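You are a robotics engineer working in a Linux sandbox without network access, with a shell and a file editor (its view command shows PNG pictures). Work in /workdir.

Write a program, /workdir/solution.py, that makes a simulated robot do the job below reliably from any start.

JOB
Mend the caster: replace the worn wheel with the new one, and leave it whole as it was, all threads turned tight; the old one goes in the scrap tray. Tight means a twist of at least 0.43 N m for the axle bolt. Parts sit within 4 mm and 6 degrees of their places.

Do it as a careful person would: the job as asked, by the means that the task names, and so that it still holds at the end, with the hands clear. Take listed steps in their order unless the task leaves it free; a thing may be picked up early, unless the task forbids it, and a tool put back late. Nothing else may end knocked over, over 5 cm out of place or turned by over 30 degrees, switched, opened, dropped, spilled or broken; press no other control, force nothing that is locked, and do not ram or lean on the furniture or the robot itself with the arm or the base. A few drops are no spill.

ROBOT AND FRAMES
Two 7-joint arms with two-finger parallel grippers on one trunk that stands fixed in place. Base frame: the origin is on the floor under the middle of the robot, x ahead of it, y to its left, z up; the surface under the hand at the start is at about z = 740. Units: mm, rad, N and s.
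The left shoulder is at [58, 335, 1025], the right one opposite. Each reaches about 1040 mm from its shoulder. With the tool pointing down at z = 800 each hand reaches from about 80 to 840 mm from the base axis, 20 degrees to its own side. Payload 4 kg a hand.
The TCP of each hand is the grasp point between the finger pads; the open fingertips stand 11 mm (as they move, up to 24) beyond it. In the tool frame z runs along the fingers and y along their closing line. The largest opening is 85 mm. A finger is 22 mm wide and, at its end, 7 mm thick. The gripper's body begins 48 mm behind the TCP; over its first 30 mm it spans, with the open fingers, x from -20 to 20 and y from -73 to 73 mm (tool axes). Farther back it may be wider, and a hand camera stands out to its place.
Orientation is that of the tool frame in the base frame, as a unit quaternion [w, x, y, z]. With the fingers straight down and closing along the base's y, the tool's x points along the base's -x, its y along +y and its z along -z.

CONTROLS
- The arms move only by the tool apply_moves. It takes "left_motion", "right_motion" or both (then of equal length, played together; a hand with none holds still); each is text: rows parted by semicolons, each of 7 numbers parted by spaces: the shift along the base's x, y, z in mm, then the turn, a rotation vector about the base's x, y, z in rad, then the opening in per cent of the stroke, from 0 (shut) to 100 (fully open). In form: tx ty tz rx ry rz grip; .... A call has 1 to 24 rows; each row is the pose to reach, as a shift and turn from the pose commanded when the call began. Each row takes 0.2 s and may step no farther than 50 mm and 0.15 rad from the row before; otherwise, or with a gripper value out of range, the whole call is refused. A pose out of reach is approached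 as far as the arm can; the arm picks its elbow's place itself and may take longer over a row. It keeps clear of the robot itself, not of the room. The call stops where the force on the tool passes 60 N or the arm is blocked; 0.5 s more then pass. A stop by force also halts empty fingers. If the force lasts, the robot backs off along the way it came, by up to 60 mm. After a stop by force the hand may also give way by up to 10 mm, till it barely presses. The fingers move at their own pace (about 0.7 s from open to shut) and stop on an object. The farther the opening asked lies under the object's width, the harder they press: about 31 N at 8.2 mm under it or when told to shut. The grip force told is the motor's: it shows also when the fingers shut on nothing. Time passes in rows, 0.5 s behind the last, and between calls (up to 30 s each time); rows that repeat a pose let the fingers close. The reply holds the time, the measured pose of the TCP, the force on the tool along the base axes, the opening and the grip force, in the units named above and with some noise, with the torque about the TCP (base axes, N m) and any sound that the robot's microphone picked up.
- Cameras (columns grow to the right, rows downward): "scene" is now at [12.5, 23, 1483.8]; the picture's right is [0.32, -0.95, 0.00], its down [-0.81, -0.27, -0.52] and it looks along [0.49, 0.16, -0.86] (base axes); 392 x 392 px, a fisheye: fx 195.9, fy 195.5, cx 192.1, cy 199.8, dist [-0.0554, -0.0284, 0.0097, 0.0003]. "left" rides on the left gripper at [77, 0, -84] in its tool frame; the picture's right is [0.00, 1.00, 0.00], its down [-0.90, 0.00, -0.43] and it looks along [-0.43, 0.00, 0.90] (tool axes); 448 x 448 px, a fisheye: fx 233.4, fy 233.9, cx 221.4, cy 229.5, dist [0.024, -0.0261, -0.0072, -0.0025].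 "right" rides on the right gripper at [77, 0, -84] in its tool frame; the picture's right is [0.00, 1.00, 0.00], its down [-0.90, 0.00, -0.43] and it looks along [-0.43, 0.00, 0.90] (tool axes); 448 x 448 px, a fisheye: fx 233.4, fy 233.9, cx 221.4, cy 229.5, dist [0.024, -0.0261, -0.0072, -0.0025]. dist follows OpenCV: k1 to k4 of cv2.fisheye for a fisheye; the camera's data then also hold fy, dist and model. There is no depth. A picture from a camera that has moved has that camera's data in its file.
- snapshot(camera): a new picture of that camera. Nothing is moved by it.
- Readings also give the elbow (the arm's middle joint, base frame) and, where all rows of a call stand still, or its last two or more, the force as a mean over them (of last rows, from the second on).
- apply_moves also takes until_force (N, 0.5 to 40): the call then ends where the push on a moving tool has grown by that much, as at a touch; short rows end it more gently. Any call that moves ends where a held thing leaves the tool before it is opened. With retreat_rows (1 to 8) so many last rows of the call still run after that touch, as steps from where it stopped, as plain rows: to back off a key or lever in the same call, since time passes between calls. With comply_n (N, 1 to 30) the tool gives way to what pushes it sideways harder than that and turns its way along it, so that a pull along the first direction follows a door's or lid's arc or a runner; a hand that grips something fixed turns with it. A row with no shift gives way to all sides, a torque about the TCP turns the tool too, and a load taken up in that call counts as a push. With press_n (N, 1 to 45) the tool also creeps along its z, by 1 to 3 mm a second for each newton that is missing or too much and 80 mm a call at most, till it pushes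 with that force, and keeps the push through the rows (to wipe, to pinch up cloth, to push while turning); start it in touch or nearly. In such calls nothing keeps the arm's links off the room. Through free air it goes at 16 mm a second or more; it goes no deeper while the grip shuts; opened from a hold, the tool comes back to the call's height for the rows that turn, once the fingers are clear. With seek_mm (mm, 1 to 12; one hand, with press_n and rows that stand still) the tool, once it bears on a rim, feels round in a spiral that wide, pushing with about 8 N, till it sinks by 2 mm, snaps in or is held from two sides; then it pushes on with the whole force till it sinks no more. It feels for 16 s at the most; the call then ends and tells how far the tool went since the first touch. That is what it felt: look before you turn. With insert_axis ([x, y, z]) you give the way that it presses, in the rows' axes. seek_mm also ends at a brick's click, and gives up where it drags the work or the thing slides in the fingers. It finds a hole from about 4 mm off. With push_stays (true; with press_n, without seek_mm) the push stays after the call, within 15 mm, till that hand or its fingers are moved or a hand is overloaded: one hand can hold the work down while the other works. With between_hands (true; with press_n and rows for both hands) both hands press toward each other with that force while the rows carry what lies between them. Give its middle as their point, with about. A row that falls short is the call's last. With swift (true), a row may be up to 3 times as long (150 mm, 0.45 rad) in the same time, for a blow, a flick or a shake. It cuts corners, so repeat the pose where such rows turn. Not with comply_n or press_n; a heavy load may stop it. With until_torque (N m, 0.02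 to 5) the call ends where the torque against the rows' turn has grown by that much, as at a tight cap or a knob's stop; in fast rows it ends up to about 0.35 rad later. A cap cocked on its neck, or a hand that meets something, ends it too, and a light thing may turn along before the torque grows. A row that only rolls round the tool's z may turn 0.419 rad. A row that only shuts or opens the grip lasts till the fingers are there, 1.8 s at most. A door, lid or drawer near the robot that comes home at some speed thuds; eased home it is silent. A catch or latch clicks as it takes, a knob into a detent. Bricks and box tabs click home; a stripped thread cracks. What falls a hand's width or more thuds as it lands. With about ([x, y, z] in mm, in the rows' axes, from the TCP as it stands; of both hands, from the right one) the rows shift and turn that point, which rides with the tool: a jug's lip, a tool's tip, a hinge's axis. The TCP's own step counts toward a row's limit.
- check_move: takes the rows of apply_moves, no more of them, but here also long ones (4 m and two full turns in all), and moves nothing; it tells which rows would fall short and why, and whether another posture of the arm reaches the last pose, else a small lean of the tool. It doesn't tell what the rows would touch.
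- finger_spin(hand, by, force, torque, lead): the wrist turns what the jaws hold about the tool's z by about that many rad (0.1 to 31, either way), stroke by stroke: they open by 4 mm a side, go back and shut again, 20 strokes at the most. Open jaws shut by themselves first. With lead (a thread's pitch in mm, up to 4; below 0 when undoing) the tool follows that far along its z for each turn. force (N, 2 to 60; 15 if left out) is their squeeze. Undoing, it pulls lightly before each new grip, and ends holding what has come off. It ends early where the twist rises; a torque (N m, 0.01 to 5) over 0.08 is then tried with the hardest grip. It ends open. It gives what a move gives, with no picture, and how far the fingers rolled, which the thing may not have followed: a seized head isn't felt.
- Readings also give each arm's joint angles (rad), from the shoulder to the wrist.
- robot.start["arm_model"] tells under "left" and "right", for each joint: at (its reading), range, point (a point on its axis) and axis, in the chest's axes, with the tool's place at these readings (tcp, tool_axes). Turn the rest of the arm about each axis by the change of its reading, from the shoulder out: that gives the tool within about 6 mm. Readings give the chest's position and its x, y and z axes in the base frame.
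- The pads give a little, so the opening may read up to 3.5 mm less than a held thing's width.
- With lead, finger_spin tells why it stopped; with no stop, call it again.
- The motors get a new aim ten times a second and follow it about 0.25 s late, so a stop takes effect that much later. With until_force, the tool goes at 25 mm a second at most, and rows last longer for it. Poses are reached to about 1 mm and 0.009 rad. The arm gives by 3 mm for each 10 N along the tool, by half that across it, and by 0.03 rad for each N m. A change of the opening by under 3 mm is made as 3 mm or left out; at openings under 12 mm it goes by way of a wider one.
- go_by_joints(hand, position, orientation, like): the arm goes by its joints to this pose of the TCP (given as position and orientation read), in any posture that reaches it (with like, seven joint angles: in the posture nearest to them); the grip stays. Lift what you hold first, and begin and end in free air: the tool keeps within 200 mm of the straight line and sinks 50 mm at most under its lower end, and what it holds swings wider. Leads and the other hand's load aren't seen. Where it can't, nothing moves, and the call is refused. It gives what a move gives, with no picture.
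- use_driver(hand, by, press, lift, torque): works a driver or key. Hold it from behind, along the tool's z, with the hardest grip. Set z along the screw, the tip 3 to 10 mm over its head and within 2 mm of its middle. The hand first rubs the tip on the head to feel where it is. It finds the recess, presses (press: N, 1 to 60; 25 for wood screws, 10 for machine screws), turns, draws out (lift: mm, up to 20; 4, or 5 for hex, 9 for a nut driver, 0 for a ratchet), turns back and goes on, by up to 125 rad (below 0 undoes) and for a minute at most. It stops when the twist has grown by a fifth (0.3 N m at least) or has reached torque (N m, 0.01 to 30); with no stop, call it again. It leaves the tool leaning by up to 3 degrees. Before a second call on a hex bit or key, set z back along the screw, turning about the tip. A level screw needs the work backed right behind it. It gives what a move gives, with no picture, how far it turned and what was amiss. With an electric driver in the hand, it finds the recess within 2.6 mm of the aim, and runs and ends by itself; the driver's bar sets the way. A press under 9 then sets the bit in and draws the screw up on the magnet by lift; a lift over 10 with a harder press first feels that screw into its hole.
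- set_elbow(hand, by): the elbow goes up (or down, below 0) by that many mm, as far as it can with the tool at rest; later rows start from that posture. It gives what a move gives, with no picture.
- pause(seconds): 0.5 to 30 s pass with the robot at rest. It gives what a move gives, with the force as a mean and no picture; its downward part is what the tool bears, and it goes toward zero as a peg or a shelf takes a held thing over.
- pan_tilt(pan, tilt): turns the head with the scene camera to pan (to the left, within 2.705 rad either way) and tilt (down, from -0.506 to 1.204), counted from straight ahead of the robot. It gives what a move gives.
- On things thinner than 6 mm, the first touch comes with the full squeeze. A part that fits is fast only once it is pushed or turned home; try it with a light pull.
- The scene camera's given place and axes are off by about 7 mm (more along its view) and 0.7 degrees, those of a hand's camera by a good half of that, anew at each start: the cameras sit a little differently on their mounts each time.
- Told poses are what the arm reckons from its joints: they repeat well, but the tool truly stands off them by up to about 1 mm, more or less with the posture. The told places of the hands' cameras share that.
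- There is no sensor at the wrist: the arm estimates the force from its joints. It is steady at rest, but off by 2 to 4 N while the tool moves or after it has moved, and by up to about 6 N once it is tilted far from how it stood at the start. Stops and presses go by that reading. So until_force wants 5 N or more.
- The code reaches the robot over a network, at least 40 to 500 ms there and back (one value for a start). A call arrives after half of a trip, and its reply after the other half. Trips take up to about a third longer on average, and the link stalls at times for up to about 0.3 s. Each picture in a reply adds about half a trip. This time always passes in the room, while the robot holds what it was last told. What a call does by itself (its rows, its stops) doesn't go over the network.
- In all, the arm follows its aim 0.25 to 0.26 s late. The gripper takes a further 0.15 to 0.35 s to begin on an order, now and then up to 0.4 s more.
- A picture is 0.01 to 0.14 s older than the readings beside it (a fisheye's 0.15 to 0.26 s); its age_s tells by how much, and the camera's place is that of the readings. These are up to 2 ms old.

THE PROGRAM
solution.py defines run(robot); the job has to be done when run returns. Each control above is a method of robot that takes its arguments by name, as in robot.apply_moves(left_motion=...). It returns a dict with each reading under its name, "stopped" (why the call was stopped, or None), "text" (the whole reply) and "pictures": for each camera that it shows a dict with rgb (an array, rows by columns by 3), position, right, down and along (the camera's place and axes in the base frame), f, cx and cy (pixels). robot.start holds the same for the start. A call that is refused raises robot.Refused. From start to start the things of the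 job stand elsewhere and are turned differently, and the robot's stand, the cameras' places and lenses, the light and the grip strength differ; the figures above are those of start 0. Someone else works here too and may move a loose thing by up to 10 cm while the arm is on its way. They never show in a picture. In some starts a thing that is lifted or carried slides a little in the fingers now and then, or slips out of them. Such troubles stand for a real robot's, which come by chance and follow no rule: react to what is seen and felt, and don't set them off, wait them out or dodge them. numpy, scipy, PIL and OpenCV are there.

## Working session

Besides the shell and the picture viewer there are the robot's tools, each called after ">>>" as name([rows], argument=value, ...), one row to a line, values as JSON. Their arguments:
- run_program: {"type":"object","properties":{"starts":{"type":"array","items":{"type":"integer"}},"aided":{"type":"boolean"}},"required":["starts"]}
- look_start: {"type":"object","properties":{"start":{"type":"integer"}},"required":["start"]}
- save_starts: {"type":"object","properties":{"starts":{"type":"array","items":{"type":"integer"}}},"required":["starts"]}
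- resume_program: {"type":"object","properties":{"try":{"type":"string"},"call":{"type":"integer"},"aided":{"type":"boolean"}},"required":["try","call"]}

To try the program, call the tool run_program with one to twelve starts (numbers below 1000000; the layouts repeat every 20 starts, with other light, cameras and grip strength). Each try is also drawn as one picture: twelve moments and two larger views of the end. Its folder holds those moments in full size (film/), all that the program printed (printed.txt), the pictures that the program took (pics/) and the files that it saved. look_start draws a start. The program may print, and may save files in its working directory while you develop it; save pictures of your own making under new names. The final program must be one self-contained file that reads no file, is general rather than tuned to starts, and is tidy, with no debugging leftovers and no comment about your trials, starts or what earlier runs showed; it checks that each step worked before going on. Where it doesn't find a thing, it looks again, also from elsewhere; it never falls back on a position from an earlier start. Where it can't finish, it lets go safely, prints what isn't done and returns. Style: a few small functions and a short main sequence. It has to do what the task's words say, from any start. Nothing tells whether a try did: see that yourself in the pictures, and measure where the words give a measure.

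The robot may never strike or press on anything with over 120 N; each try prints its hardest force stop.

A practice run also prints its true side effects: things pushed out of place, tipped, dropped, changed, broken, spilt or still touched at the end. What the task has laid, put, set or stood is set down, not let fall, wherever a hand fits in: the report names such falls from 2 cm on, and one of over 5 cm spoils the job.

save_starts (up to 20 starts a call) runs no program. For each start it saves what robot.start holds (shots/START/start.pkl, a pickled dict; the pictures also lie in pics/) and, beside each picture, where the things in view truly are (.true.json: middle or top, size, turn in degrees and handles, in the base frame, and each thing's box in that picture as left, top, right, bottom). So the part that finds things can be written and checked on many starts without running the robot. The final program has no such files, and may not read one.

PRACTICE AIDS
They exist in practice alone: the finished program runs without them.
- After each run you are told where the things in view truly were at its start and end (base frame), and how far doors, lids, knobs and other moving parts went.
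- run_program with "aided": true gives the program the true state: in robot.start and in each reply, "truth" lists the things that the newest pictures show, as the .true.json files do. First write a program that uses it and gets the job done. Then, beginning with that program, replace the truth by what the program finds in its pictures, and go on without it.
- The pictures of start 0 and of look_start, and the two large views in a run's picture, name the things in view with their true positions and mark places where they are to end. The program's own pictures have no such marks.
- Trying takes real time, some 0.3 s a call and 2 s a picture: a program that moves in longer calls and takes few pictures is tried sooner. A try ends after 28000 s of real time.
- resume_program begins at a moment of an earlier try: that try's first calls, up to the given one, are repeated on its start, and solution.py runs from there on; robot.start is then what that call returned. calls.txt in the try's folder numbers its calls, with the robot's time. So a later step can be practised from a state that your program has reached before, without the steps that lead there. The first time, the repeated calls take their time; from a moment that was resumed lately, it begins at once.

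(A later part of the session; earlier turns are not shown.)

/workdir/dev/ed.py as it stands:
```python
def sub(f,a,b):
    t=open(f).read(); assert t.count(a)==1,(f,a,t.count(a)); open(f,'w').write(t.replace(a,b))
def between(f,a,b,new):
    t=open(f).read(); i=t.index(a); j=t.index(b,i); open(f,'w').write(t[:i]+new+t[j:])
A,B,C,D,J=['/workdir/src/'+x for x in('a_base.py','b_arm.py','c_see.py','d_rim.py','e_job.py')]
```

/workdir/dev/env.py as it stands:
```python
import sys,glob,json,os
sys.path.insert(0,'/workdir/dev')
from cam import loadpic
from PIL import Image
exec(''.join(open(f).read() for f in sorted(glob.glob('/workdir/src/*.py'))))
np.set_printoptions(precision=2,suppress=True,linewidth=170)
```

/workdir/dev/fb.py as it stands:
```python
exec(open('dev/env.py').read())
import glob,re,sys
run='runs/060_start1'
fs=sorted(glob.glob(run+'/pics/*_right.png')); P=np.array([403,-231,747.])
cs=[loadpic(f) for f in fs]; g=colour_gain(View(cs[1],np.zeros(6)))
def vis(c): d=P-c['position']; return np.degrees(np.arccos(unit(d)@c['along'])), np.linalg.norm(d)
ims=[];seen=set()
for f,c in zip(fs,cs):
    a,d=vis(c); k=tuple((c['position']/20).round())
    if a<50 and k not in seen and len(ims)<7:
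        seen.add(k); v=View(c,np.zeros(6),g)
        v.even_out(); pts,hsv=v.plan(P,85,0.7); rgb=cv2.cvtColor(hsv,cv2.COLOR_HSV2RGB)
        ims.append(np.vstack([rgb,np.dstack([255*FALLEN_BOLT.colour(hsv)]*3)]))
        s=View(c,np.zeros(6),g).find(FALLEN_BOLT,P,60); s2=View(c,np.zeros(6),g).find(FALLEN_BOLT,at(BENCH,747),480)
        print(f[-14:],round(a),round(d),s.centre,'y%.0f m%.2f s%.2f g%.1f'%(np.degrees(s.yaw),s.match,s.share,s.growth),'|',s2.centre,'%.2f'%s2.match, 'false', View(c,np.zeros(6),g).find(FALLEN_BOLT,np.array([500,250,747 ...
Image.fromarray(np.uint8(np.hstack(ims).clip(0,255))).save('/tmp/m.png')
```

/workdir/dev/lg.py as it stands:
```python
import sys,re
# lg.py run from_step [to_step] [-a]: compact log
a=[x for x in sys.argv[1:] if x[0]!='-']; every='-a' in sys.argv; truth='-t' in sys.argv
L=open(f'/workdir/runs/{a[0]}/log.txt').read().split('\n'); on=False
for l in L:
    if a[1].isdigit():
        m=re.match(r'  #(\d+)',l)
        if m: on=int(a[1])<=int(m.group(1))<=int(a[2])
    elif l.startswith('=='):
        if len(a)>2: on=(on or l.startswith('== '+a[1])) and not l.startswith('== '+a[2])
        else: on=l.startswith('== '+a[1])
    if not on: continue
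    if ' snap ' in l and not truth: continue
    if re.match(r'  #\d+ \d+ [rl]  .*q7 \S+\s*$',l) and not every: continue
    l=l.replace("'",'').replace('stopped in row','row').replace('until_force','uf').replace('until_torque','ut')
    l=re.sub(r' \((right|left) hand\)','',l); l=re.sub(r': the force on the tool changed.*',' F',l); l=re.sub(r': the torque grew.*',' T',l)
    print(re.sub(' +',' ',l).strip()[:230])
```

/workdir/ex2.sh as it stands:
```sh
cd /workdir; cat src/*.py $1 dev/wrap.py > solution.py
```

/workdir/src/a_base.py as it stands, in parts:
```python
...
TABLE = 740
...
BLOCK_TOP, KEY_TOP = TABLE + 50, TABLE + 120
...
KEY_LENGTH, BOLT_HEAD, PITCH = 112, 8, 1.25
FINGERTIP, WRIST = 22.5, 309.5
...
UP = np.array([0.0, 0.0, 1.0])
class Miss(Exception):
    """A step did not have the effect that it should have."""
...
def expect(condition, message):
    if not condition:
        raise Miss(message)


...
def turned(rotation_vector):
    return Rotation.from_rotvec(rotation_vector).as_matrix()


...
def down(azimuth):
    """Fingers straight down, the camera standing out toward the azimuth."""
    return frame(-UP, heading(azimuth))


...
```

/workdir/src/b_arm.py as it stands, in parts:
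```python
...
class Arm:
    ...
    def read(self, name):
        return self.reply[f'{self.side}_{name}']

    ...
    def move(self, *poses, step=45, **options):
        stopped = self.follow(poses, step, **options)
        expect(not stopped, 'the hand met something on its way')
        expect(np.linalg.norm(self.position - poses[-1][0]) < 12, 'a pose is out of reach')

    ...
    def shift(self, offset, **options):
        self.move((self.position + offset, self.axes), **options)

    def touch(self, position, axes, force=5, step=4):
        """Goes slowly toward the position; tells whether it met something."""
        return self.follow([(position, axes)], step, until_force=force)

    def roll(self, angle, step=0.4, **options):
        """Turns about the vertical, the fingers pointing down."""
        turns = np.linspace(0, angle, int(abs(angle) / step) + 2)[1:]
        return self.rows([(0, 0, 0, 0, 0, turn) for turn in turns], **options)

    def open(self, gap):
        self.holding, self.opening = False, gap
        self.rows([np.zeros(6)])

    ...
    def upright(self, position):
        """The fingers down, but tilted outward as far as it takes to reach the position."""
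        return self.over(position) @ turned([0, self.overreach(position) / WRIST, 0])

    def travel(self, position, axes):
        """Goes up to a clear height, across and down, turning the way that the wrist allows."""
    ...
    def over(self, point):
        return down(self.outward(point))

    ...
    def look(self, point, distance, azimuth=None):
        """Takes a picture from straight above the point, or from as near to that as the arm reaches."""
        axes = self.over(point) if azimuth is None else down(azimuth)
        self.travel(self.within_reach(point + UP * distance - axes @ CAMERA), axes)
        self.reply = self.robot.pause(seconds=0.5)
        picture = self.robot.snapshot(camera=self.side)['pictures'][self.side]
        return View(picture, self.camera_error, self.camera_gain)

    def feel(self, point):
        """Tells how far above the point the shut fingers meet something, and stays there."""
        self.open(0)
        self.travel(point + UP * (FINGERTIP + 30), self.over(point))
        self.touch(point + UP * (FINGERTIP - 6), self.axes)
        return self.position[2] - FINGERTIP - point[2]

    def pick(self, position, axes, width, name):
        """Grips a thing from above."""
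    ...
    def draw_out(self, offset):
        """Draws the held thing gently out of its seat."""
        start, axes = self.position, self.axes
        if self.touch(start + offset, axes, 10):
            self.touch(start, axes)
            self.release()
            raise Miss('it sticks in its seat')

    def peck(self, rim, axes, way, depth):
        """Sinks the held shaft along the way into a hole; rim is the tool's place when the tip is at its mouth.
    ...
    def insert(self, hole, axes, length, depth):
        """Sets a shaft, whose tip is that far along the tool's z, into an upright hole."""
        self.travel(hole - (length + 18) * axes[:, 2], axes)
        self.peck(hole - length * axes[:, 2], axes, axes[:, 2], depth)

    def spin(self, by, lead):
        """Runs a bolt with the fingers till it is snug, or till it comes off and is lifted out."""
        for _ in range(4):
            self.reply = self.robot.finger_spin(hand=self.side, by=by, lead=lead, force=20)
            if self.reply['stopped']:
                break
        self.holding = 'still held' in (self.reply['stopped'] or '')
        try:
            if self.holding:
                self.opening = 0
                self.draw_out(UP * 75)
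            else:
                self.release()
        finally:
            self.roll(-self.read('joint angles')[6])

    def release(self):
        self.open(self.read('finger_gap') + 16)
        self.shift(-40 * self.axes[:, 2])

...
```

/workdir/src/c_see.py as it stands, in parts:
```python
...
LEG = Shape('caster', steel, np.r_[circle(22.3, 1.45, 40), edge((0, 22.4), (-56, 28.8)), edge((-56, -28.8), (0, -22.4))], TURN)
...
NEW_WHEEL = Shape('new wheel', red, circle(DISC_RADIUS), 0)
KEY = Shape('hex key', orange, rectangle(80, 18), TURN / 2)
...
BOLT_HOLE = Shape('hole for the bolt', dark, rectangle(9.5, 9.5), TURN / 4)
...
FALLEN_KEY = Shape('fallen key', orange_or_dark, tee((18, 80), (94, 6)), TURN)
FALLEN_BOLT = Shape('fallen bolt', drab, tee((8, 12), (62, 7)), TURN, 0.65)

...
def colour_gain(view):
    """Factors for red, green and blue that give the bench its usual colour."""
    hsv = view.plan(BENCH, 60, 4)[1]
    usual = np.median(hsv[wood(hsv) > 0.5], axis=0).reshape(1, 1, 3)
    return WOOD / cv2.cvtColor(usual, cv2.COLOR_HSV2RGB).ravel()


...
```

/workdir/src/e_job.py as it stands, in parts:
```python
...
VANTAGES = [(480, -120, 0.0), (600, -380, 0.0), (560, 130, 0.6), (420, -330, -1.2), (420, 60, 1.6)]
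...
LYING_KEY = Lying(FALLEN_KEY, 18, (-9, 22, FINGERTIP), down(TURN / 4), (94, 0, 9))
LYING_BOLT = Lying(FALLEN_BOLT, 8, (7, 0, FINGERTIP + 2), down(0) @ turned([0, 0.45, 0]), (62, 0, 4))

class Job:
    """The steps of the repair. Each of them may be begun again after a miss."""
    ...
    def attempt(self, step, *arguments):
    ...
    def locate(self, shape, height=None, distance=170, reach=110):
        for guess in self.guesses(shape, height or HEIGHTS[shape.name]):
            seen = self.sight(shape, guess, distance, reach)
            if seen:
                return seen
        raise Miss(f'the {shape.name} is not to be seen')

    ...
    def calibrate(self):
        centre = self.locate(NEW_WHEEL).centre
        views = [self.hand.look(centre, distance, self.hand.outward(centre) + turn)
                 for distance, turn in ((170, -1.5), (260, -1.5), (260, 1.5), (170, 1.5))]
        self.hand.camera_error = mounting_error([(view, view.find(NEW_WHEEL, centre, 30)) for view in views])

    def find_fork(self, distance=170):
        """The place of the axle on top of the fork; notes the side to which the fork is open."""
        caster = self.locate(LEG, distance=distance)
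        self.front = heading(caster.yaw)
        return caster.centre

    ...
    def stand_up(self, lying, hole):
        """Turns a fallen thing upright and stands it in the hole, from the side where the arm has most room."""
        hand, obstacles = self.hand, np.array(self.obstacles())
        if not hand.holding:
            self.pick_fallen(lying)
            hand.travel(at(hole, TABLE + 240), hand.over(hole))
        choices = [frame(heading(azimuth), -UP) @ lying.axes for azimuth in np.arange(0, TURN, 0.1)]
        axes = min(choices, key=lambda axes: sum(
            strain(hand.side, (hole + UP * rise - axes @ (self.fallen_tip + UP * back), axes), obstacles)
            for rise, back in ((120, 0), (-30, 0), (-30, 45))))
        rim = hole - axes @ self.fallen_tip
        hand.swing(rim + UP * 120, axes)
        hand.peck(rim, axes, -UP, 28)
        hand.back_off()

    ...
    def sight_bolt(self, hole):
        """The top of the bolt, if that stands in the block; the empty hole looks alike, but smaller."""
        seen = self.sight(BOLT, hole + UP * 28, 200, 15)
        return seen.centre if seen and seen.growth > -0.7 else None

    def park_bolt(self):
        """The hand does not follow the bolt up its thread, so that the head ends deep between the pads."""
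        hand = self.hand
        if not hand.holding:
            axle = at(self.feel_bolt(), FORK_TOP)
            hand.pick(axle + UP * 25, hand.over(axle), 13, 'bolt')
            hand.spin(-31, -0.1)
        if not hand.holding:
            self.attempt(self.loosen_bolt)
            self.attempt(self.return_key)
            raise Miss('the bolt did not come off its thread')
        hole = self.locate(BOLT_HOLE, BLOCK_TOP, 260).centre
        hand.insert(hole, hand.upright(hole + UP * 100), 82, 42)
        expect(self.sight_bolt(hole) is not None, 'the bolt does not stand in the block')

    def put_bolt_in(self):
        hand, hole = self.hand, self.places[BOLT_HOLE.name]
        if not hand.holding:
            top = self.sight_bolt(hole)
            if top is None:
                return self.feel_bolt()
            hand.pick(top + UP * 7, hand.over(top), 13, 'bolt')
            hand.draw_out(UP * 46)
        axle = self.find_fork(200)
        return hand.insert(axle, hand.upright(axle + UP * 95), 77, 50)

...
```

```bash
cd /workdir && grep "see fallen" runs/061_start1/log.txt | head -8; sed -i "s/060_start1/061_start1/; s/403,-231/423,-240/; s/v.even_out(); pts,hsv=v.plan(P,85,0.7); rgb=cv2.cvtColor(hsv,cv2.COLOR_HSV2RGB)/rgb=cv2.cvtColor(v.plan(P,85,0.7)[1],cv2.COLOR_HSV2RGB); v.even_out(); pts,hsv=v.plan(P,85,0.7)/" dev/fb.py; python dev/fb.py | cut -c1-90
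```

```text
    see fallen bolt [449.1 -241.1 747.0] y179 g-0.7 m0.68 s0.72
    see fallen bolt [394.3 -239.6 747.0] y355 g-2.5 m0.65 s0.57
    see fallen bolt [436.5 -181.3 747.0] y270 g0.2 m0.59 s0.47
    see fallen bolt [271.2 -424.9 747.0] y212 g-1.1 m0.61 s0.40
    see fallen bolt [306.5 39.8 747.0] y232 g0.5 m0.56 s0.43
    see fallen bolt [336.6 240.5 747.0] y276 g-0.9 m0.63 s0.62
    see fallen bolt [718.0 -152.1 747.0] y181 g-1.4 m0.62 s0.56
    see fallen bolt [449.3 -241.0 747.0] y179 g-0.9 m0.63 s0.59
/125_right.png 23 502 [ 396.36 -237.15  747.  ] y-5 m0.59 s0.53 g-1.3 | [ 436.22 -180.94  
/128_right.png 23 303 [ 397.53 -242.43  747.  ] y357 m0.68 s0.51 g-1.0 | [ 223.43 -359.28 
/132_right.png 23 283 [ 397.38 -243.12  747.  ] y357 m0.72 s0.56 g-1.3 | [ 397.38 -243.12 
/135_right.png 17 296 [ 440.94 -199.13  747.  ] y127 m0.71 s0.47 g0.0 | [ 440.76 -199.    
/138_right.png 34 379 [ 394.63 -230.92  747.  ] y-4 m0.64 s0.44 g0.4 | [322.37 -54.   747.
/145_right.png 23 220 [ 449.03 -240.82  747.  ] y180 m0.68 s0.73 g-0.9 | [ 213.28 -543.54 
/154_right.png 16 534 [ 439.85 -202.74  747.  ] y121 m0.56 s0.49 g-1.0 | [ 270.94 -425.08 
```

View /tmp/m.png

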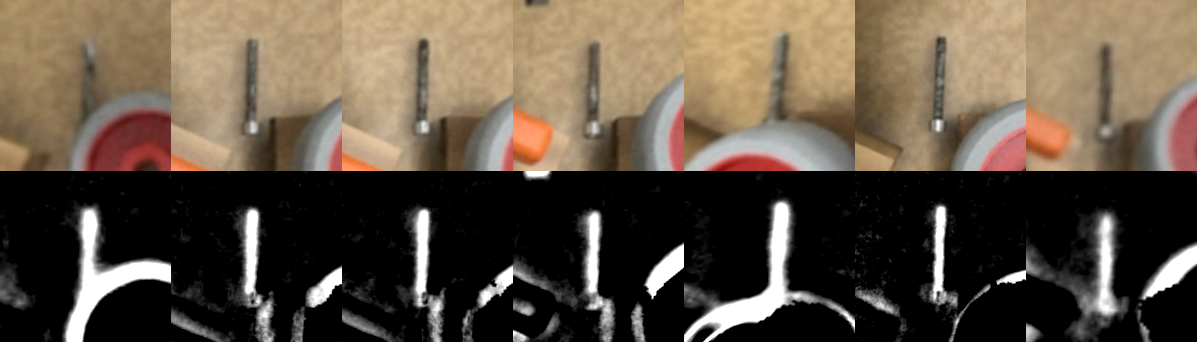

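```bash
cd /workdir && sed -i 's/(62, 7)), TURN, 0.65)/(62, 7)), TURN, 0.6)/' src/c_see.py; python dev/lg.py 055_start14 park_bolt pull_worn -a | sed -n 8,14p | cut -c1-150
cat > dev/x1.py <<'E'

def run(robot):
    job = Job(robot); hand = job.hand
    hand.opening = 0; hand.holding = True
    p = np.array([400., -200, 830]); hand.travel(p, hand.over(p) @ turned([0,0.3,0])); hand.open(40); hand.shift(UP*100)
    x, y, azimuth = VANTAGES[0]
    hand.camera_gain = colour_gain(hand.look(np.array([x, y, TABLE]), 490, azimuth))
    job.places.update({KEY.name: np.array([606.,-461,860]), LEG.name: np.array([469.,-65,854]), NEW_WHEEL.name: np.array([540.,-292,823])})
    job.attempt(job.find_bolt_hole)
    job.attempt(job.park_bolt)
E
sh ex2.sh dev/x1.py
```

```text
#90 184 r [468.0 -65.1 913.7] F[-2 -0 3] tz-0.11 gap30.9 q7 0.43
#91 187 r [468.1 -64.7 879.3] F[-0 -0 4] tz-0.15 gap30.9 q7 0.48 {uf: 8}
#92 188 r [468.5 -65.2 879.6] F[2 -3 3] tz-0.22 gap13.3 q7 0.47
#93 263 r finger_spin [468.7 -64.5 885.8] F[0 -2 2] tz-0.13 gap20.1 q7 3.00 {by: -31, lead: -0.1, force: 20}
#94 298 r finger_spin [469.2 -64.4 892.4] F[1 -1 1] tz-0.15 gap13.3 q7 3.01 {by: -31, lead: -0.1, force: 20} it has come off its thread and is still h
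#95 303 r [469.2 -64.7 968.5] F[-1 -1 0] tz-0.01 gap13.3 q7 3.01 {uf: 10}
#96 306 r [468.6 -64.3 967.2] F[0 -2 2] tz-0.29 gap13.3 q7 1.05
```

>>> resume_program(try="runs/055_start14", call=96, aided=true)

```text
start 14: the program ran to its end; ended at 420 s after 66 calls; force stops 0; side effects: none; picture: runs/062_start14/film.png
truly, at the start (base frame, mm): caster holder middle [519.0, -42.0, 799.0], turned -64.0 degrees; new wheel middle [540.0, -292.0, 809.0], turned -80.0 degrees; thread guard middle [469.0, -65.0, 834.0], turned -64.0 degrees; bolt cover middle [469.0, -65.0, 863.0], turned -64.0 degrees; worn wheel middle [469.0, -65.0, 826.0], turned -64.0 degrees; scrap tray top [460.0, 230.0, 744.0], turned -90.0 degrees; scrap tray middle [460.0, 230.0, 760.0], turned -90.0 degrees; leaflet middle [777.0, 24.0, 873.0], turned -97.0 degrees; wheel stand middle [540.0, -292.0, 770.0], turned -80.0 degrees; hex key middle [606.0, -461.0, 804.0], turned -67.0 degrees
truly, at the end (base frame, mm): caster holder middle [519.0, -42.0, 799.0], turned -64.0 degrees; new wheel middle [540.0, -292.0, 809.0], turned -80.0 degrees; thread guard middle [469.0, -65.0, 834.0], turned -64.0 degrees; axle bolt middle [400.0, -213.0, 745.0], turned -47.0 degrees; bolt cover middle [409.0, -236.0, 749.0], turned -83.0 degrees; worn wheel middle [469.0, -65.0, 826.0], turned -64.0 degrees; scrap tray top [460.0, 230.0, 744.0], turned -90.0 degrees; wheel stand middle [540.0, -292.0, 770.0], turned -80.0 degrees; hex key middle [605.0, -462.0, 804.0], turned -67.0 degrees; tool block middle [620.0, -444.0, 765.0], turned -67.0 degrees
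t360 stand_up: a pose is out of reach
t375 stand_up: a pose is out of reach
t389 stand_up: a pose is out of reach
t403 stand_up: a pose is out of reach
t418 stand_up: a pose is out of reach
t419 bolt(), FORK_TOP)
              ~~~~~~~~~~~~~~^^
  File "solution.py", line 873, in feel_bolt
    self.attempt(self.stand_up, LYING_BOLT, axle)
    ~~~~~~~~~~~~^^^^^^^^^^^^^^^^^^^^^^^^^^^^^^^^^
  File "solution.py", line 1094, in _att
    _l('== %s %.0f'%(step.__name__,_ST['clock'])); return _attempt(self,step,*a)
                                                          ~~~~~~~~^^^^^^^^^^^^^^
  File "solution.py", line 598, in attempt
    raise GiveUp(step.__name__)
<run_path>.GiveUp: stand_up

t419 end
```

```bash
cd /workdir && python - <<'E'
exec(open('dev/ed.py').read())
sub(J,"(7, 0, FINGERTIP + 2), down(0) @ turned([0, 0.45, 0]), (62, 0, 4))","(15, 0, FINGERTIP), down(0), (62, 0, 4))")
sub('dev/x1.py',"400., -200, 830","400., -330, 830")
E
sh ex2.sh dev/x1.py
```

```text
(no output)
```

>>> resume_program(try="runs/055_start14", call=96, aided=true)

```text
start 14: the program ran to its end; ended at 465 s after 88 calls; force stops 0; side effects: none; picture: runs/063_start14/film.png
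truly, at the start (base frame, mm): caster holder middle [519.0, -42.0, 799.0], turned -64.0 degrees; new wheel middle [540.0, -292.0, 809.0], turned -80.0 degrees; thread guard middle [469.0, -65.0, 834.0], turned -64.0 degrees; bolt cover middle [469.0, -65.0, 863.0], turned -64.0 degrees; worn wheel middle [469.0, -65.0, 826.0], turned -64.0 degrees; scrap tray top [460.0, 230.0, 744.0], turned -90.0 degrees; scrap tray middle [460.0, 230.0, 760.0], turned -90.0 degrees; leaflet middle [777.0, 24.0, 873.0], turned -97.0 degrees; wheel stand middle [540.0, -292.0, 770.0], turned -80.0 degrees; hex key middle [606.0, -461.0, 804.0], turned -67.0 degrees
truly, at the end (base frame, mm): caster holder middle [519.0, -42.0, 799.0], turned -64.0 degrees; new wheel middle [540.0, -292.0, 809.0], turned -80.0 degrees; thread guard middle [469.0, -65.0, 834.0], turned -64.0 degrees; axle bolt middle [398.0, -352.0, 745.0], turned 112.0 degrees; bolt cover middle [409.0, -236.0, 749.0], turned -83.0 degrees; worn wheel middle [469.0, -65.0, 826.0], turned -64.0 degrees; scrap tray top [460.0, 230.0, 744.0], turned -90.0 degrees; wheel stand middle [540.0, -292.0, 770.0], turned -80.0 degrees; hex key middle [605.0, -462.0, 804.0], turned -67.0 degrees; tool block middle [620.0, -444.0, 765.0], turned -67.0 degrees
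t365 stand_up: the fingers did not get hold of the fallen bolt
t390 stand_up: the fingers did not get hold of the fallen bolt
t413 stand_up: the fingers did not get hold of the fallen bolt
t439 stand_up: the fingers did not get hold of the fallen bolt
t462 stand_up: the fingers did not get hold of the fallen bolt
t465 bolt(), FORK_TOP)
              ~~~~~~~~~~~~~~^^
  File "solution.py", line 873, in feel_bolt
    self.attempt(self.stand_up, LYING_BOLT, axle)
    ~~~~~~~~~~~~^^^^^^^^^^^^^^^^^^^^^^^^^^^^^^^^^
  File "solution.py", line 1094, in _att
    _l('== %s %.0f'%(step.__name__,_ST['clock'])); return _attempt(self,step,*a)
                                                          ~~~~~~~~^^^^^^^^^^^^^^
  File "solution.py", line 598, in attempt
    raise GiveUp(step.__name__)
<run_path>.GiveUp: stand_up

t465 end
```

```bash
cd /workdir && python dev/lg.py 063_start14 stand_up ZZ | cut -c1-130 | head -30
```

```text
== stand_up 345
see fallen bolt [367.9 -368.8 747.0] y23 g-0.2 m0.91 s0.88
see fallen bolt [368.6 -369.3 747.0] y24 g-0.1 m0.88 s0.95
#30 363 r [382.3 -363.5 763.0] F[0 -1 3] tz-0.07 gap29.9 q7 1.52 {uf: 5} row 14 F
!! stand_up: the fingers did not get hold of the fallen bolt
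see fallen bolt [367.5 -366.6 747.0] y21 g-0.4 m0.86 s0.80
see fallen bolt [367.7 -366.6 747.0] y21 g-0.3 m0.90 s0.98
#43 386 r [381.3 -361.0 763.4] F[0 -3 4] tz-0.05 gap26.5 q7 1.46 {uf: 5} row 15 F
!! stand_up: the fingers did not get hold of the fallen bolt
see fallen bolt [366.0 -362.8 747.0] y17 g-0.5 m0.88 s0.74
see fallen bolt [366.9 -363.3 747.0] y18 g-0.2 m0.89 s0.97
#56 410 r [381.4 -359.0 763.3] F[1 -1 3] tz-0.18 gap31.3 q7 1.39 {uf: 5} row 14 F
!! stand_up: the fingers did not get hold of the fallen bolt
see fallen bolt [366.2 -360.4 747.0] y15 g-0.3 m0.87 s0.77
see fallen bolt [365.8 -360.7 747.0] y15 g-0.5 m0.88 s0.88
#71 436 r [380.9 -356.1 763.8] F[1 -1 4] tz-0.11 gap31.3 q7 -0.61 {uf: 5} row 13 F
!! stand_up: the fingers did not get hold of the fallen bolt
see fallen bolt [366.1 -357.9 747.0] y13 g-0.5 m0.86 s0.88
see fallen bolt [366.2 -357.3 747.0] y12 g-0.5 m0.85 s0.88
#84 459 r [381.1 -354.2 764.0] F[-0 -2 2] tz-0.32 gap29.2 q7 -0.73 {uf: 5} row 13 F
!! stand_up: the fingers did not get hold of the fallen bolt
!! bolt(), FORK_TOP)
~~~~~~~~~~~~~~^^
File "solution.py", line 873, in feel_bolt
self.attempt(self.stand_up, LYING_BOLT, axle)
~~~~~~~~~~~~^^^^^^^^^^^^^^^^^^^^^^^^^^^^^^^^^
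File "solution.py", line 1094, in _att
_l(== %s %.0f%(step.__name__,_ST[clock])); return _attempt(self,step,*a)
~~~~~~~~^^^^^^^^^^^^^^
File "solution.py", line 598, in attempt
```

```bash
cd /workdir && python dev/lg.py 063_start14 28 34 -a | cut -c1-130;  python dev/lg.py 063_start14 44 46 -a | cut -c1-130
```

```text
#28 356 r [291.8 -359.6 882.4] F[1 0 3] tz0.02 gap29.9 q7 0.70
#29 359 r [382.9 -363.1 786.5] F[-0 -0 2] tz0.09 gap29.9 q7 1.45
#30 363 r [382.3 -363.5 763.0] F[0 -1 3] tz-0.07 gap29.9 q7 1.52 {uf: 5} row 14 F
#31 364 r [382.4 -363.1 764.1] F[1 0 3] tz-0.17 gap29.9 q7 1.52
#32 365 r [382.3 -363.2 764.0] F[1 1 3] tz-0.16 gap12.2 q7 1.52
!! stand_up: the fingers did not get hold of the fallen bolt
#33 367 r [382.3 -363.2 764.0] F[1 0 3] tz-0.15 gap28.6 q7 1.52
#34 368 r [382.1 -363.3 804.1] F[-1 -2 2] tz-0.06 gap28.6 q7 1.37
#44 388 r [381.7 -360.4 764.2] F[-1 -2 2] tz-0.07 gap30.3 q7 1.45
#45 390 r [381.8 -360.4 764.3] F[-1 -2 2] tz-0.07 gap12.2 q7 1.45
!! stand_up: the fingers did not get hold of the fallen bolt
#46 391 r [381.8 -360.4 764.3] F[-1 -2 2] tz-0.07 gap28.6 q7 1.45
```

```bash
cd /workdir && python - <<'E'
exec(open('dev/ed.py').read())
sub(J,"(15, 0, FINGERTIP), down(0)","(19, 0, FINGERTIP), down(0)")
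sub(J,"hand.peck(rim, axes, -UP, 28)","hand.peck(rim, axes, -UP, 25)")
sub('dev/x1.py',"    job.attempt(job.find_bolt_hole)","    job.calibrate(); job.attempt(job.find_bolt_hole)")
E
sh ex2.sh dev/x1.py
```

```text
(no output)
```

>>> resume_program(try="runs/055_start14", call=96, aided=true)

```text
start 14: the program ran to its end; ended at 824 s after 196 calls; force stops 0; side effects: none; picture: runs/064_start14/film.png
truly, at the start (base frame, mm): caster holder middle [519.0, -42.0, 799.0], turned -64.0 degrees; new wheel middle [540.0, -292.0, 809.0], turned -80.0 degrees; thread guard middle [469.0, -65.0, 834.0], turned -64.0 degrees; bolt cover middle [469.0, -65.0, 863.0], turned -64.0 degrees; worn wheel middle [469.0, -65.0, 826.0], turned -64.0 degrees; scrap tray top [460.0, 230.0, 744.0], turned -90.0 degrees; scrap tray middle [460.0, 230.0, 760.0], turned -90.0 degrees; leaflet middle [777.0, 24.0, 873.0], turned -97.0 degrees; wheel stand middle [540.0, -292.0, 770.0], turned -80.0 degrees; hex key middle [606.0, -461.0, 804.0], turned -67.0 degrees
truly, at the end (base frame, mm): caster holder middle [417.0, -39.0, 799.0], turned 68.0 degrees; new wheel middle [540.0, -292.0, 809.0], turned -80.0 degrees; thread guard middle [467.0, -60.0, 834.0], turned 64.0 degrees; axle bolt middle [637.0, -409.0, 783.0], turned 30.0 degrees; bolt cover middle [409.0, -236.0, 749.0], turned -83.0 degrees; worn wheel middle [467.0, -61.0, 826.0], turned 67.0 degrees; scrap tray top [460.0, 230.0, 744.0], turned -90.0 degrees; hex key middle [606.0, -462.0, 804.0], turned -68.0 degrees; tool block middle [620.0, -444.0, 765.0], turned -67.0 degrees; wheel stand middle [540.0, -292.0, 770.0], turned -80.0 degrees
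t761 park_bolt: the bolt did not come off its thread
t823 end
```

```bash
cd /workdir && python dev/lg.py 064_start14 stand_up ZZ | cut -c1-130 | head -24
```

```text
== stand_up 372
see fallen bolt [372.7 -370.5 747.0] y24 g-0.0 m0.90 s0.87
see fallen bolt [373.4 -370.2 747.0] y24 g-0.0 m0.88 s1.00
#45 389 r [390.7 -362.7 762.8] F[1 -1 1] tz-0.08 gap29.9 q7 1.52 {uf: 5} row 15 F
#50 404 r go_by_joints [449.5 -56.6 1016.7] F[-0 -2 4] tz-0.26 gap6.5 q7 0.36
#52 411 r [449.7 -55.9 870.3] F[-1 -0 5] tz-0.28 gap6.5 q7 0.10 {uf: 5}
#57 423 r go_by_joints [379.9 -468.6 1175.0] F[0 -2 2] tz-0.17 gap22.8 q7 0.02
see caster [467.8 -64.1 854.0] y205 g0.8 m0.97 s1.00
#63 434 r [467.6 -65.2 890.0] F[-1 -1 4] tz-0.02 gap0.0 q7 -0.22 {uf: 5} row 6 F
#66 440 r [467.9 -63.9 879.0] F[-0 -1 2] tz-0.22 gap30.9 q7 -0.22 {uf: 8}
#68 510 r finger_spin [468.7 -64.3 878.8] F[-0 -2 2] tz-0.01 gap19.7 q7 2.98 {by: -31, lead: -0.1, force: 20}
#69 566 r finger_spin [469.3 -65.5 878.7] F[-1 0 3] tz-0.11 gap19.7 q7 1.19 {by: -31, lead: -0.1, force: 20} it turns too hard, or
== loosen_bolt 570
see hex key [604.8 -461.3 860.0] y112 g-0.1 m0.96 s0.93
#78 582 r [604.7 -461.3 843.1] F[1 -2 1] tz-0.12 gap35.7 q7 -0.43 {uf: 8}
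#80 588 r [604.8 -461.1 891.2] F[0 0 2] tz-0.20 gap17.7 q7 -0.47 {uf: 10}
see caster [468.0 -64.9 854.0] y205 g1.1 m0.99 s0.99
#85 599 r [484.3 -57.0 949.1] F[-0 -0 1] tz-0.06 gap17.7 q7 0.25 {uf: 5} row 9 F
#89 606 r [468.6 -65.2 957.0] F[-1 0 3] tz0.07 gap17.7 q7 -1.46 {uf: 5} row 4 F
#90 612 r [467.3 -62.5 955.8] F[0 3 4] tz-1.67 gap30.9 q7 0.94 {press_n: 4.6}
#91 613 r [467.4 -62.3 955.7] F[-0 -0 3] tz-1.14 gap29.9 q7 0.91 {uf: 7} row 3 F
#93 616 r [467.2 -60.3 956.2] F[1 2 2] tz-0.92 gap28.6 q7 0.88 {uf: 7} row 3 F
#95 618 r [467.2 -61.0 957.1] F[2 0 4] tz0.01 gap17.7 q7 0.86 {uf: 7} row 3 F
#97 621 r [467.8 -62.5 966.5] F[2 -1 2] tz-0.10 gap17.7 q7 0.80 {uf: 7}
```

```bash
cd /workdir && python dev/lg.py 064_start14 63 72 -a -t | cut -c1-250 | sed 's/snap.*axle bolt/snap bolt/; s/; olt.*//' ; grep -n "finger_spin" runs/064_start14/log.txt | cut -c1-260; python dev/lg.py 064_start14 98 150 | grep -v "see caster" | cut -c1-120 | head -30
```

```text
#63 434 r [467.6 -65.2 890.0] F[-1 -1 4] tz-0.02 gap0.0 q7 -0.22 {uf: 5} row 6 F
#64 436 r [467.8 -64.2 890.1] F[-1 0 1] tz0.06 gap30.9 q7 -0.22
#65 437 r [467.2 -64.2 913.9] F[1 -1 3] tz-0.27 gap30.9 q7 -0.21
#66 440 r [467.9 -63.9 879.0] F[-0 -1 2] tz-0.22 gap30.9 q7 -0.22 {uf: 8}
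#67 441 r [468.2 -64.5 879.1] F[1 -4 2] tz-0.16 gap12.9 q7 -0.22
#68 510 r finger_spin [468.7 -64.3 878.8] F[-0 -2 2] tz-0.01 gap19.7 q7 2.98 {by: -31, lead: -0.1, force: 20}
#69 566 r finger_spin [469.3 -65.5 878.7] F[-1 0 3] tz-0.11 gap19.7 q7 1.19 {by: -31, lead: -0.1, force: 20} it turns too hard, or the strokes slip, at about 0.17 N m
#70 567 r [469.3 -65.5 878.7] F[-1 0 3] tz-0.13 gap35.7 q7 1.19
#71 568 r [468.4 -65.8 919.0] F[1 -1 2] tz-0.12 gap35.7 q7 1.22
#72 570 r [468.9 -65.5 918.6] F[1 -1 3] tz-0.20 gap35.7 q7 0.51
== loosen_bolt 570
70:  #68 510 r finger_spin [468.7 -64.3 878.8] F[-0 -2 2] tz-0.01 gap19.7 q7 2.98 {'by': -31, 'lead': -0.1, 'force': 20}  
71:  #69 566 r finger_spin [469.3 -65.5 878.7] F[-1 0 3] tz-0.11 gap19.7 q7 1.19 {'by': -31, 'lead': -0.1, 'force': 20} it turns too hard, or the strokes slip, at about 0.17 N m 
187:  #182 793 r finger_spin [466.8 -58.5 884.9] F[1 0 -2] tz-0.11 gap12.9 q7 3.02 {'by': -31, 'lead': -0.1, 'force': 20} it has come off its thread and is still held 
#103 631 r [449.6 -53.2 948.9] F[1 0 1] tz-0.10 gap17.7 q7 0.33 {uf: 5} row 8 F
#108 639 r [466.4 -60.0 960.6] F[-1 -0 4] tz-0.03 gap17.7 q7 -1.40 {uf: 5} row 3 F
#109 644 r [466.5 -59.7 960.8] F[3 -3 4] tz-0.02 gap17.7 q7 1.04 {press_n: 6.0}
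#110 646 r [466.3 -59.8 960.8] F[1 -1 2] tz-0.18 gap17.7 q7 1.04 {uf: 7} row 4 F
#112 649 r [465.9 -59.2 972.6] F[-1 0 1] tz-0.09 gap17.7 q7 0.98 {uf: 7}
#118 659 r [449.0 -52.7 948.8] F[-0 -2 4] tz-0.02 gap17.7 q7 0.42 {uf: 5} row 8 F
#123 667 r [466.7 -59.7 957.0] F[0 -0 1] tz0.00 gap17.7 q7 -1.40 {uf: 5} row 4 F
#124 673 r [466.8 -59.4 957.2] F[1 -1 6] tz0.03 gap17.7 q7 1.05 {press_n: 6.3}
#125 675 r [466.8 -59.4 957.3] F[0 0 2] tz0.03 gap17.7 q7 1.05 {uf: 7} row 4 F
#127 678 r [466.5 -59.6 968.6] F[1 0 0] tz-0.26 gap17.7 q7 0.99 {uf: 7}
#133 688 r [449.2 -53.0 948.7] F[1 -1 2] tz-0.09 gap17.7 q7 0.42 {uf: 5} row 8 F
#137 694 r [466.6 -59.4 960.5] F[-1 0 2] tz-0.06 gap17.7 q7 -1.39 {uf: 5} row 3 F
#138 700 r [466.0 -59.8 960.7] F[4 -2 6] tz-0.09 gap17.7 q7 1.06 {press_n: 5.3}
#139 702 r [466.0 -60.1 960.7] F[2 -1 3] tz-0.13 gap17.7 q7 1.06 {uf: 7} row 4 F
#141 705 r [465.2 -60.6 972.5] F[-2 -1 0] tz-0.06 gap17.7 q7 1.00 {uf: 7}
#147 716 r [449.1 -52.2 948.7] F[-1 -0 2] tz-0.18 gap17.7 q7 0.43 {uf: 5} row 8 F
```

```bash
cd /workdir && grep -n "^16[1-4] " runs/064_start14/calls.txt; cat > dev/x2.py <<'E'

def run(robot):
    job = Job(robot); hand = job.hand
    hand.opening = 0; hand.holding = True
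    hand.draw_out(UP*75)
    robot.snapshot(camera='right')
E
sh ex2.sh dev/x2.py
```

```text
161:161 437.1 s apply_moves
162:162 439.8 s apply_moves
163:163 441.4 s apply_moves
164:164 510.0 s finger_spin
```

>>> resume_program(try="runs/064_start14", call=163, aided=true)

```text
start 14: the program ran to its end; ended at 447 s after 4 calls; force stops 0; side effects: none; picture: runs/065_start14/film.png
truly, at the start (base frame, mm): caster holder middle [519.0, -42.0, 799.0], turned -64.0 degrees; new wheel middle [540.0, -292.0, 809.0], turned -80.0 degrees; thread guard middle [469.0, -65.0, 834.0], turned -64.0 degrees; bolt cover middle [469.0, -65.0, 863.0], turned -64.0 degrees; worn wheel middle [469.0, -65.0, 826.0], turned -64.0 degrees; scrap tray top [460.0, 230.0, 744.0], turned -90.0 degrees; scrap tray middle [460.0, 230.0, 760.0], turned -90.0 degrees; leaflet middle [777.0, 24.0, 873.0], turned -97.0 degrees; wheel stand middle [540.0, -292.0, 770.0], turned -80.0 degrees; hex key middle [606.0, -461.0, 804.0], turned -67.0 degrees
truly, at the end (base frame, mm): caster holder middle [519.0, -42.0, 799.0], turned -64.0 degrees; new wheel middle [540.0, -292.0, 809.0], turned -80.0 degrees; thread guard middle [469.0, -65.0, 834.0], turned -68.0 degrees; axle bolt middle [469.0, -65.0, 832.0], turned 19.0 degrees; bolt cover middle [409.0, -236.0, 749.0], turned -83.0 degrees; worn wheel middle [469.0, -65.0, 826.0], turned -64.0 degrees; scrap tray top [460.0, 230.0, 744.0], turned -90.0 degrees; wheel stand middle [540.0, -292.0, 770.0], turned -80.0 degrees; leaflet middle [777.0, 24.0, 873.0], turned -97.0 degrees; scrap tray middle [460.0, 230.0, 760.0], turned -90.0 degrees; hex key middle [605.0, -462.0, 804.0], turned -67.0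 degrees; tool block middle [620.0, -444.0, 765.0], turned -67.0 degrees
t447 Traceback (most recent call last):
  File "solution.py", line 1102, in run
    try: _run(_Robot(robot))
         ~~~~^^^^^^^^^^^^^^^
  File "solution.py", line 1060, in run
    hand.draw_out(UP*75)
    ~~~~~~~~~~~~~^^^^^^^
  File "solution.py", line 278, in draw_out
    raise Miss('it sticks in its seat')
<run_path>.Miss: it sticks in its seat

t447 end
```

```bash
cd /workdir && cat runs/065_start14/log.txt | cut -c1-200 | head -8
```

```text
  #1 443 r  [468.2 -64.5 879.0] F[0 0 1] tz-0.04 gap12.9 q7 -0.22 {'until_force': 10} stopped in row 3 (right hand): the force on the tool changed by as much as was asked; the  
  #2 444 r  [468.2 -64.5 879.0] F[-0 0 1] tz-0.05 gap12.9 q7 -0.22 {'until_force': 5}  
  #3 446 r  [468.3 -64.4 879.3] F[1 -1 1] tz-0.09 gap28.6 q7 -0.21   
  #4 447 r  [468.7 -64.5 919.5] F[-0 -1 2] tz-0.16 gap28.9 q7 -0.20   
!! Traceback (most recent call last):
  File "solution.py", line 1102, in run
    try: _run(_Robot(robot))
         ~~~~^^^^^^^^^^^^^^^
```

```bash
cd /workdir && cat > dev/x2.py <<'E'

def run(robot):
    job = Job(robot); hand = job.hand
    hand.opening = 0; hand.holding = True
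    p, ax = hand.position, hand.over(hand.position)
    hand.reply = robot.finger_spin(hand='right', by=6, lead=PITCH, force=20)
    hand.release(); hand.roll(-hand.read('joint angles')[6])
    hand.pick(p, ax, 13, 'bolt')
    hand.spin(-31, -0.1)
    robot.snapshot(camera='right')
E
sh ex2.sh dev/x2.py
```

```text
(no output)
```

>>> resume_program(try="runs/064_start14", call=163, aided=true)

```text
start 14: the program ran to its end; ended at 514 s after 14 calls; force stops 0; side effects: caster bolt is still touched; picture: runs/066_start14/film.png
truly, at the start (base frame, mm): caster holder middle [519.0, -42.0, 799.0], turned -64.0 degrees; new wheel middle [540.0, -292.0, 809.0], turned -80.0 degrees; thread guard middle [469.0, -65.0, 834.0], turned -64.0 degrees; bolt cover middle [469.0, -65.0, 863.0], turned -64.0 degrees; worn wheel middle [469.0, -65.0, 826.0], turned -64.0 degrees; scrap tray top [460.0, 230.0, 744.0], turned -90.0 degrees; scrap tray middle [460.0, 230.0, 760.0], turned -90.0 degrees; leaflet middle [777.0, 24.0, 873.0], turned -97.0 degrees; wheel stand middle [540.0, -292.0, 770.0], turned -80.0 degrees; hex key middle [606.0, -461.0, 804.0], turned -67.0 degrees
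truly, at the end (base frame, mm): caster holder middle [519.0, -42.0, 799.0], turned -64.0 degrees; new wheel middle [540.0, -292.0, 809.0], turned -80.0 degrees; thread guard middle [469.0, -65.0, 834.0], turned -68.0 degrees; axle bolt middle [470.0, -65.0, 912.0], turned -103.0 degrees; bolt cover middle [409.0, -236.0, 749.0], turned -83.0 degrees; worn wheel middle [469.0, -65.0, 826.0], turned -64.0 degrees; scrap tray top [460.0, 230.0, 744.0], turned -90.0 degrees; wheel stand middle [540.0, -292.0, 770.0], turned -80.0 degrees; leaflet middle [777.0, 24.0, 873.0], turned -97.0 degrees; scrap tray middle [460.0, 230.0, 760.0], turned -90.0 degrees; hex key middle [605.0, -462.0, 804.0], turned -67.0 degrees
t514 end
```

```bash
cd /workdir && grep "finger_spin\|until_force': 10" runs/066_start14/log.txt | cut -c1-200 | head -8; grep -h finger_spin runs/055_*/log.txt | grep "'by': -31" | sed 's/.*finger_spin//; s/F\[.*gap/gap/; s/{.*}//' | cut -c1-90 | head -24
```

```text
  #1 464 r finger_spin [468.5 -64.9 878.0] F[-0 -2 3] tz-0.07 gap19.7 q7 -2.45 {'by': 6, 'lead': 1.25, 'force': 20}  
  #11 506 r finger_spin [469.1 -64.5 885.0] F[0 -1 0] tz-0.15 gap13.3 q7 2.84 {'by': -31, 'lead': -0.1, 'force': 20} it has come off its thread and is still held 
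  #12 510 r  [468.9 -64.2 960.3] F[2 -1 1] tz-0.17 gap13.3 q7 2.92 {'until_force': 10}  
 [436.7 82.8 881.7] gap19.9 q7 2.87   
 [435.9 81.8 888.1] gap13.3 q7 2.84  it has come off its thread and is still held 
 [361.0 13.3 882.2] gap19.9 q7 2.95   
 [360.8 12.5 887.8] gap12.7 q7 2.96  it has come off its thread and is still held 
 [468.7 -64.5 885.8] gap20.1 q7 3.00   
 [469.2 -64.4 892.4] gap13.3 q7 3.01  it has come off its thread and is still held 
 [483.6 -75.6 882.9] gap20.0 q7 2.93   
 [484.6 -75.9 890.0] gap11.1 q7 2.91  it has come off its thread and is still held 
 [436.4 -30.4 884.2] gap20.4 q7 2.99   
 [436.6 -31.3 890.8] gap11.2 q7 2.99  it has come off its thread and is still held 
 [441.6 16.7 881.2] gap19.6 q7 2.92   
 [440.3 15.4 887.9] gap12.8 q7 2.90  it has come off its thread and is still held 
 [557.7 30.4 881.3] gap20.1 q7 2.67   
 [557.1 29.2 886.8] gap12.7 q7 2.81  it has come off its thread and is still held 
 [560.1 -106.8 884.6] gap20.7 q7 2.89   
 [559.1 -107.6 891.9] gap11.5 q7 2.86  it has come off its thread and is still held 
 [545.3 35.5 880.7] gap20.8 q7 2.82   
 [545.6 35.0 886.1] gap12.8 q7 2.80  it has come off its thread and is still held 
 [467.4 -2.4 882.3] gap19.9 q7 2.95   
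 [467.5 -2.9 888.6] gap13.2 q7 2.93  it has come off its thread and is still held 
```

```bash
cd /workdir && python - <<'E'
exec(open('dev/ed.py').read())
between(B,"    def spin(self","    def release",'''    def spin(self, by, lead, calls=4):
        """Runs a bolt with the fingers till it is snug, or till it comes off and is lifted out.

        While it rises, the hand goes down again between calls, so that the head ends deep between the pads.
        """
        start = self.position
        for _ in range(calls):
            self.reply = self.robot.finger_spin(hand=self.side, by=by, lead=lead, force=20)
            self.holding = 'still held' in (self.reply['stopped'] or '')
            self.opening = 0 if self.holding else self.read('finger_gap')
            if self.reply['stopped']:
                break
            if by < 0:
                self.touch(start - UP, self.axes, step=2)
        try:
            if self.holding:
                self.draw_out(UP * 75)
            else:
                self.release()
        finally:
            self.roll(-self.read('joint angles')[6])

''')
between(J,"    def park_bolt(self):","    def put_bolt_in",'''    def unscrew_bolt(self):
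        """A bolt that has dropped back onto the mouth of its thread only comes off again after a turn forward."""
        hand, axle = self.hand, self.find_fork()
        height = hand.feel(axle)
        if height < BOLT_HEAD / 2:
            return
        for by, lead, calls in [(6, PITCH, 1)] * (height > BOLT_HEAD + 4) + [(-31, -0.1, 4)]:
            hand.pick(axle + UP * 25, hand.over(axle), 13, 'bolt')
            hand.spin(by, lead, calls)
        if not hand.holding:
            self.attempt(self.loosen_bolt)
            self.attempt(self.return_key)
            raise Miss('the bolt did not come off its thread')

    def park_bolt(self):
        """A bolt that falls onto the bench instead lies there till it is needed."""
        hand = self.hand
        if not hand.holding:
            self.unscrew_bolt()
        if hand.holding:
            hole = self.locate(BOLT_HOLE, BLOCK_TOP, 260).centre
            hand.insert(hole, hand.upright(hole + UP * 100), 80, 42)
            expect(self.sight_bolt(hole) is not None, 'the bolt does not stand in the block')

''')
sub(J,"[(6, PITCH, 1)] * (height > BOLT_HEAD + 4) + [(-31, -0.1, 4)]:","[(6, PITCH, 1), (-31, -0.1, 4)][int(height < BOLT_HEAD + 4):]:")
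E
python dev/lg.py 055_start14 move_guard scrap -a | cut -c1-110 | sed -n 3,12p
cat > dev/x2.py <<'E'

def run(robot):
    job = Job(robot); hand = job.hand
    hand.opening = hand.read('finger_gap')
    p, ax = hand.position, hand.axes
    for gap in (74, 60):
        hand.open(gap)
        hand.touch(p - UP*14, ax, step=1)
        hand.move((p+UP*3, ax))
E
sh ex2.sh dev/x2.py
```

```text
see thread guard [391.2 -101.2 848.0] y0 g0.9 m0.98 s1.00
#134 386 r [327.7 -143.9 973.7] F[1 -0 2] tz0.04 gap74.1 q7 -0.09
#135 388 r [391.2 -101.6 895.8] F[1 -2 2] tz0.09 gap74.1 q7 -0.63
#136 390 r [391.3 -101.3 861.0] F[0 -3 3] tz0.06 gap74.1 q7 -0.66 {uf: 8}
#137 393 r [391.4 -100.8 861.6] F[-1 -2 3] tz-0.11 gap54.1 q7 -0.65
#138 395 r [391.0 -100.9 885.9] F[-0 1 0] tz-0.09 gap54.1 q7 -0.63 {uf: 10}
#139 398 r [462.3 -298.5 953.9] F[-2 -1 2] tz0.03 gap54.1 q7 -0.10
see new wheel [539.4 -290.9 823.0] y0 g-0.1 m1.00 s1.00
#142 402 r [539.4 -290.7 881.7] F[-1 0 2] tz-0.21 gap54.1 q7 -0.14
#143 403 r [539.6 -290.7 878.6] F[0 -1 3] tz-0.22 gap54.1 q7 -0.15
```

>>> resume_program(try="runs/055_start14", call=136, aided=true)

```text
start 14: the program ran to its end; ended at 404 s after 6 calls; force stops 0; side effects: caster worn is still touched; picture: runs/067_start14/film.png
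truly, at the start (base frame, mm): caster holder middle [519.0, -42.0, 799.0], turned -64.0 degrees; new wheel middle [540.0, -292.0, 809.0], turned -80.0 degrees; thread guard middle [469.0, -65.0, 834.0], turned -64.0 degrees; bolt cover middle [469.0, -65.0, 863.0], turned -64.0 degrees; worn wheel middle [469.0, -65.0, 826.0], turned -64.0 degrees; scrap tray top [460.0, 230.0, 744.0], turned -90.0 degrees; scrap tray middle [460.0, 230.0, 760.0], turned -90.0 degrees; leaflet middle [777.0, 24.0, 873.0], turned -97.0 degrees; wheel stand middle [540.0, -292.0, 770.0], turned -80.0 degrees; hex key middle [606.0, -461.0, 804.0], turned -67.0 degrees
truly, at the end (base frame, mm): caster holder middle [519.0, -42.0, 799.0], turned -64.0 degrees; new wheel middle [540.0, -292.0, 809.0], turned -80.0 degrees; thread guard middle [393.0, -101.0, 828.0], turned -64.0 degrees; axle bolt middle [637.0, -409.0, 783.0], turned 107.0 degrees; bolt cover middle [409.0, -236.0, 749.0], turned -83.0 degrees; worn wheel middle [393.0, -101.0, 820.0], turned -64.0 degrees; scrap tray top [460.0, 230.0, 744.0], turned -90.0 degrees; wheel stand middle [540.0, -292.0, 770.0], turned -80.0 degrees; scrap tray middle [460.0, 230.0, 760.0], turned -90.0 degrees; leaflet middle [777.0, 24.0, 873.0], turned -97.0 degrees; hex key middle [605.0, -462.0, 804.0], turned -67.0 degrees; tool block middle [620.0, -444.0, 765.0], turned -67.0 degrees
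t403 end
```

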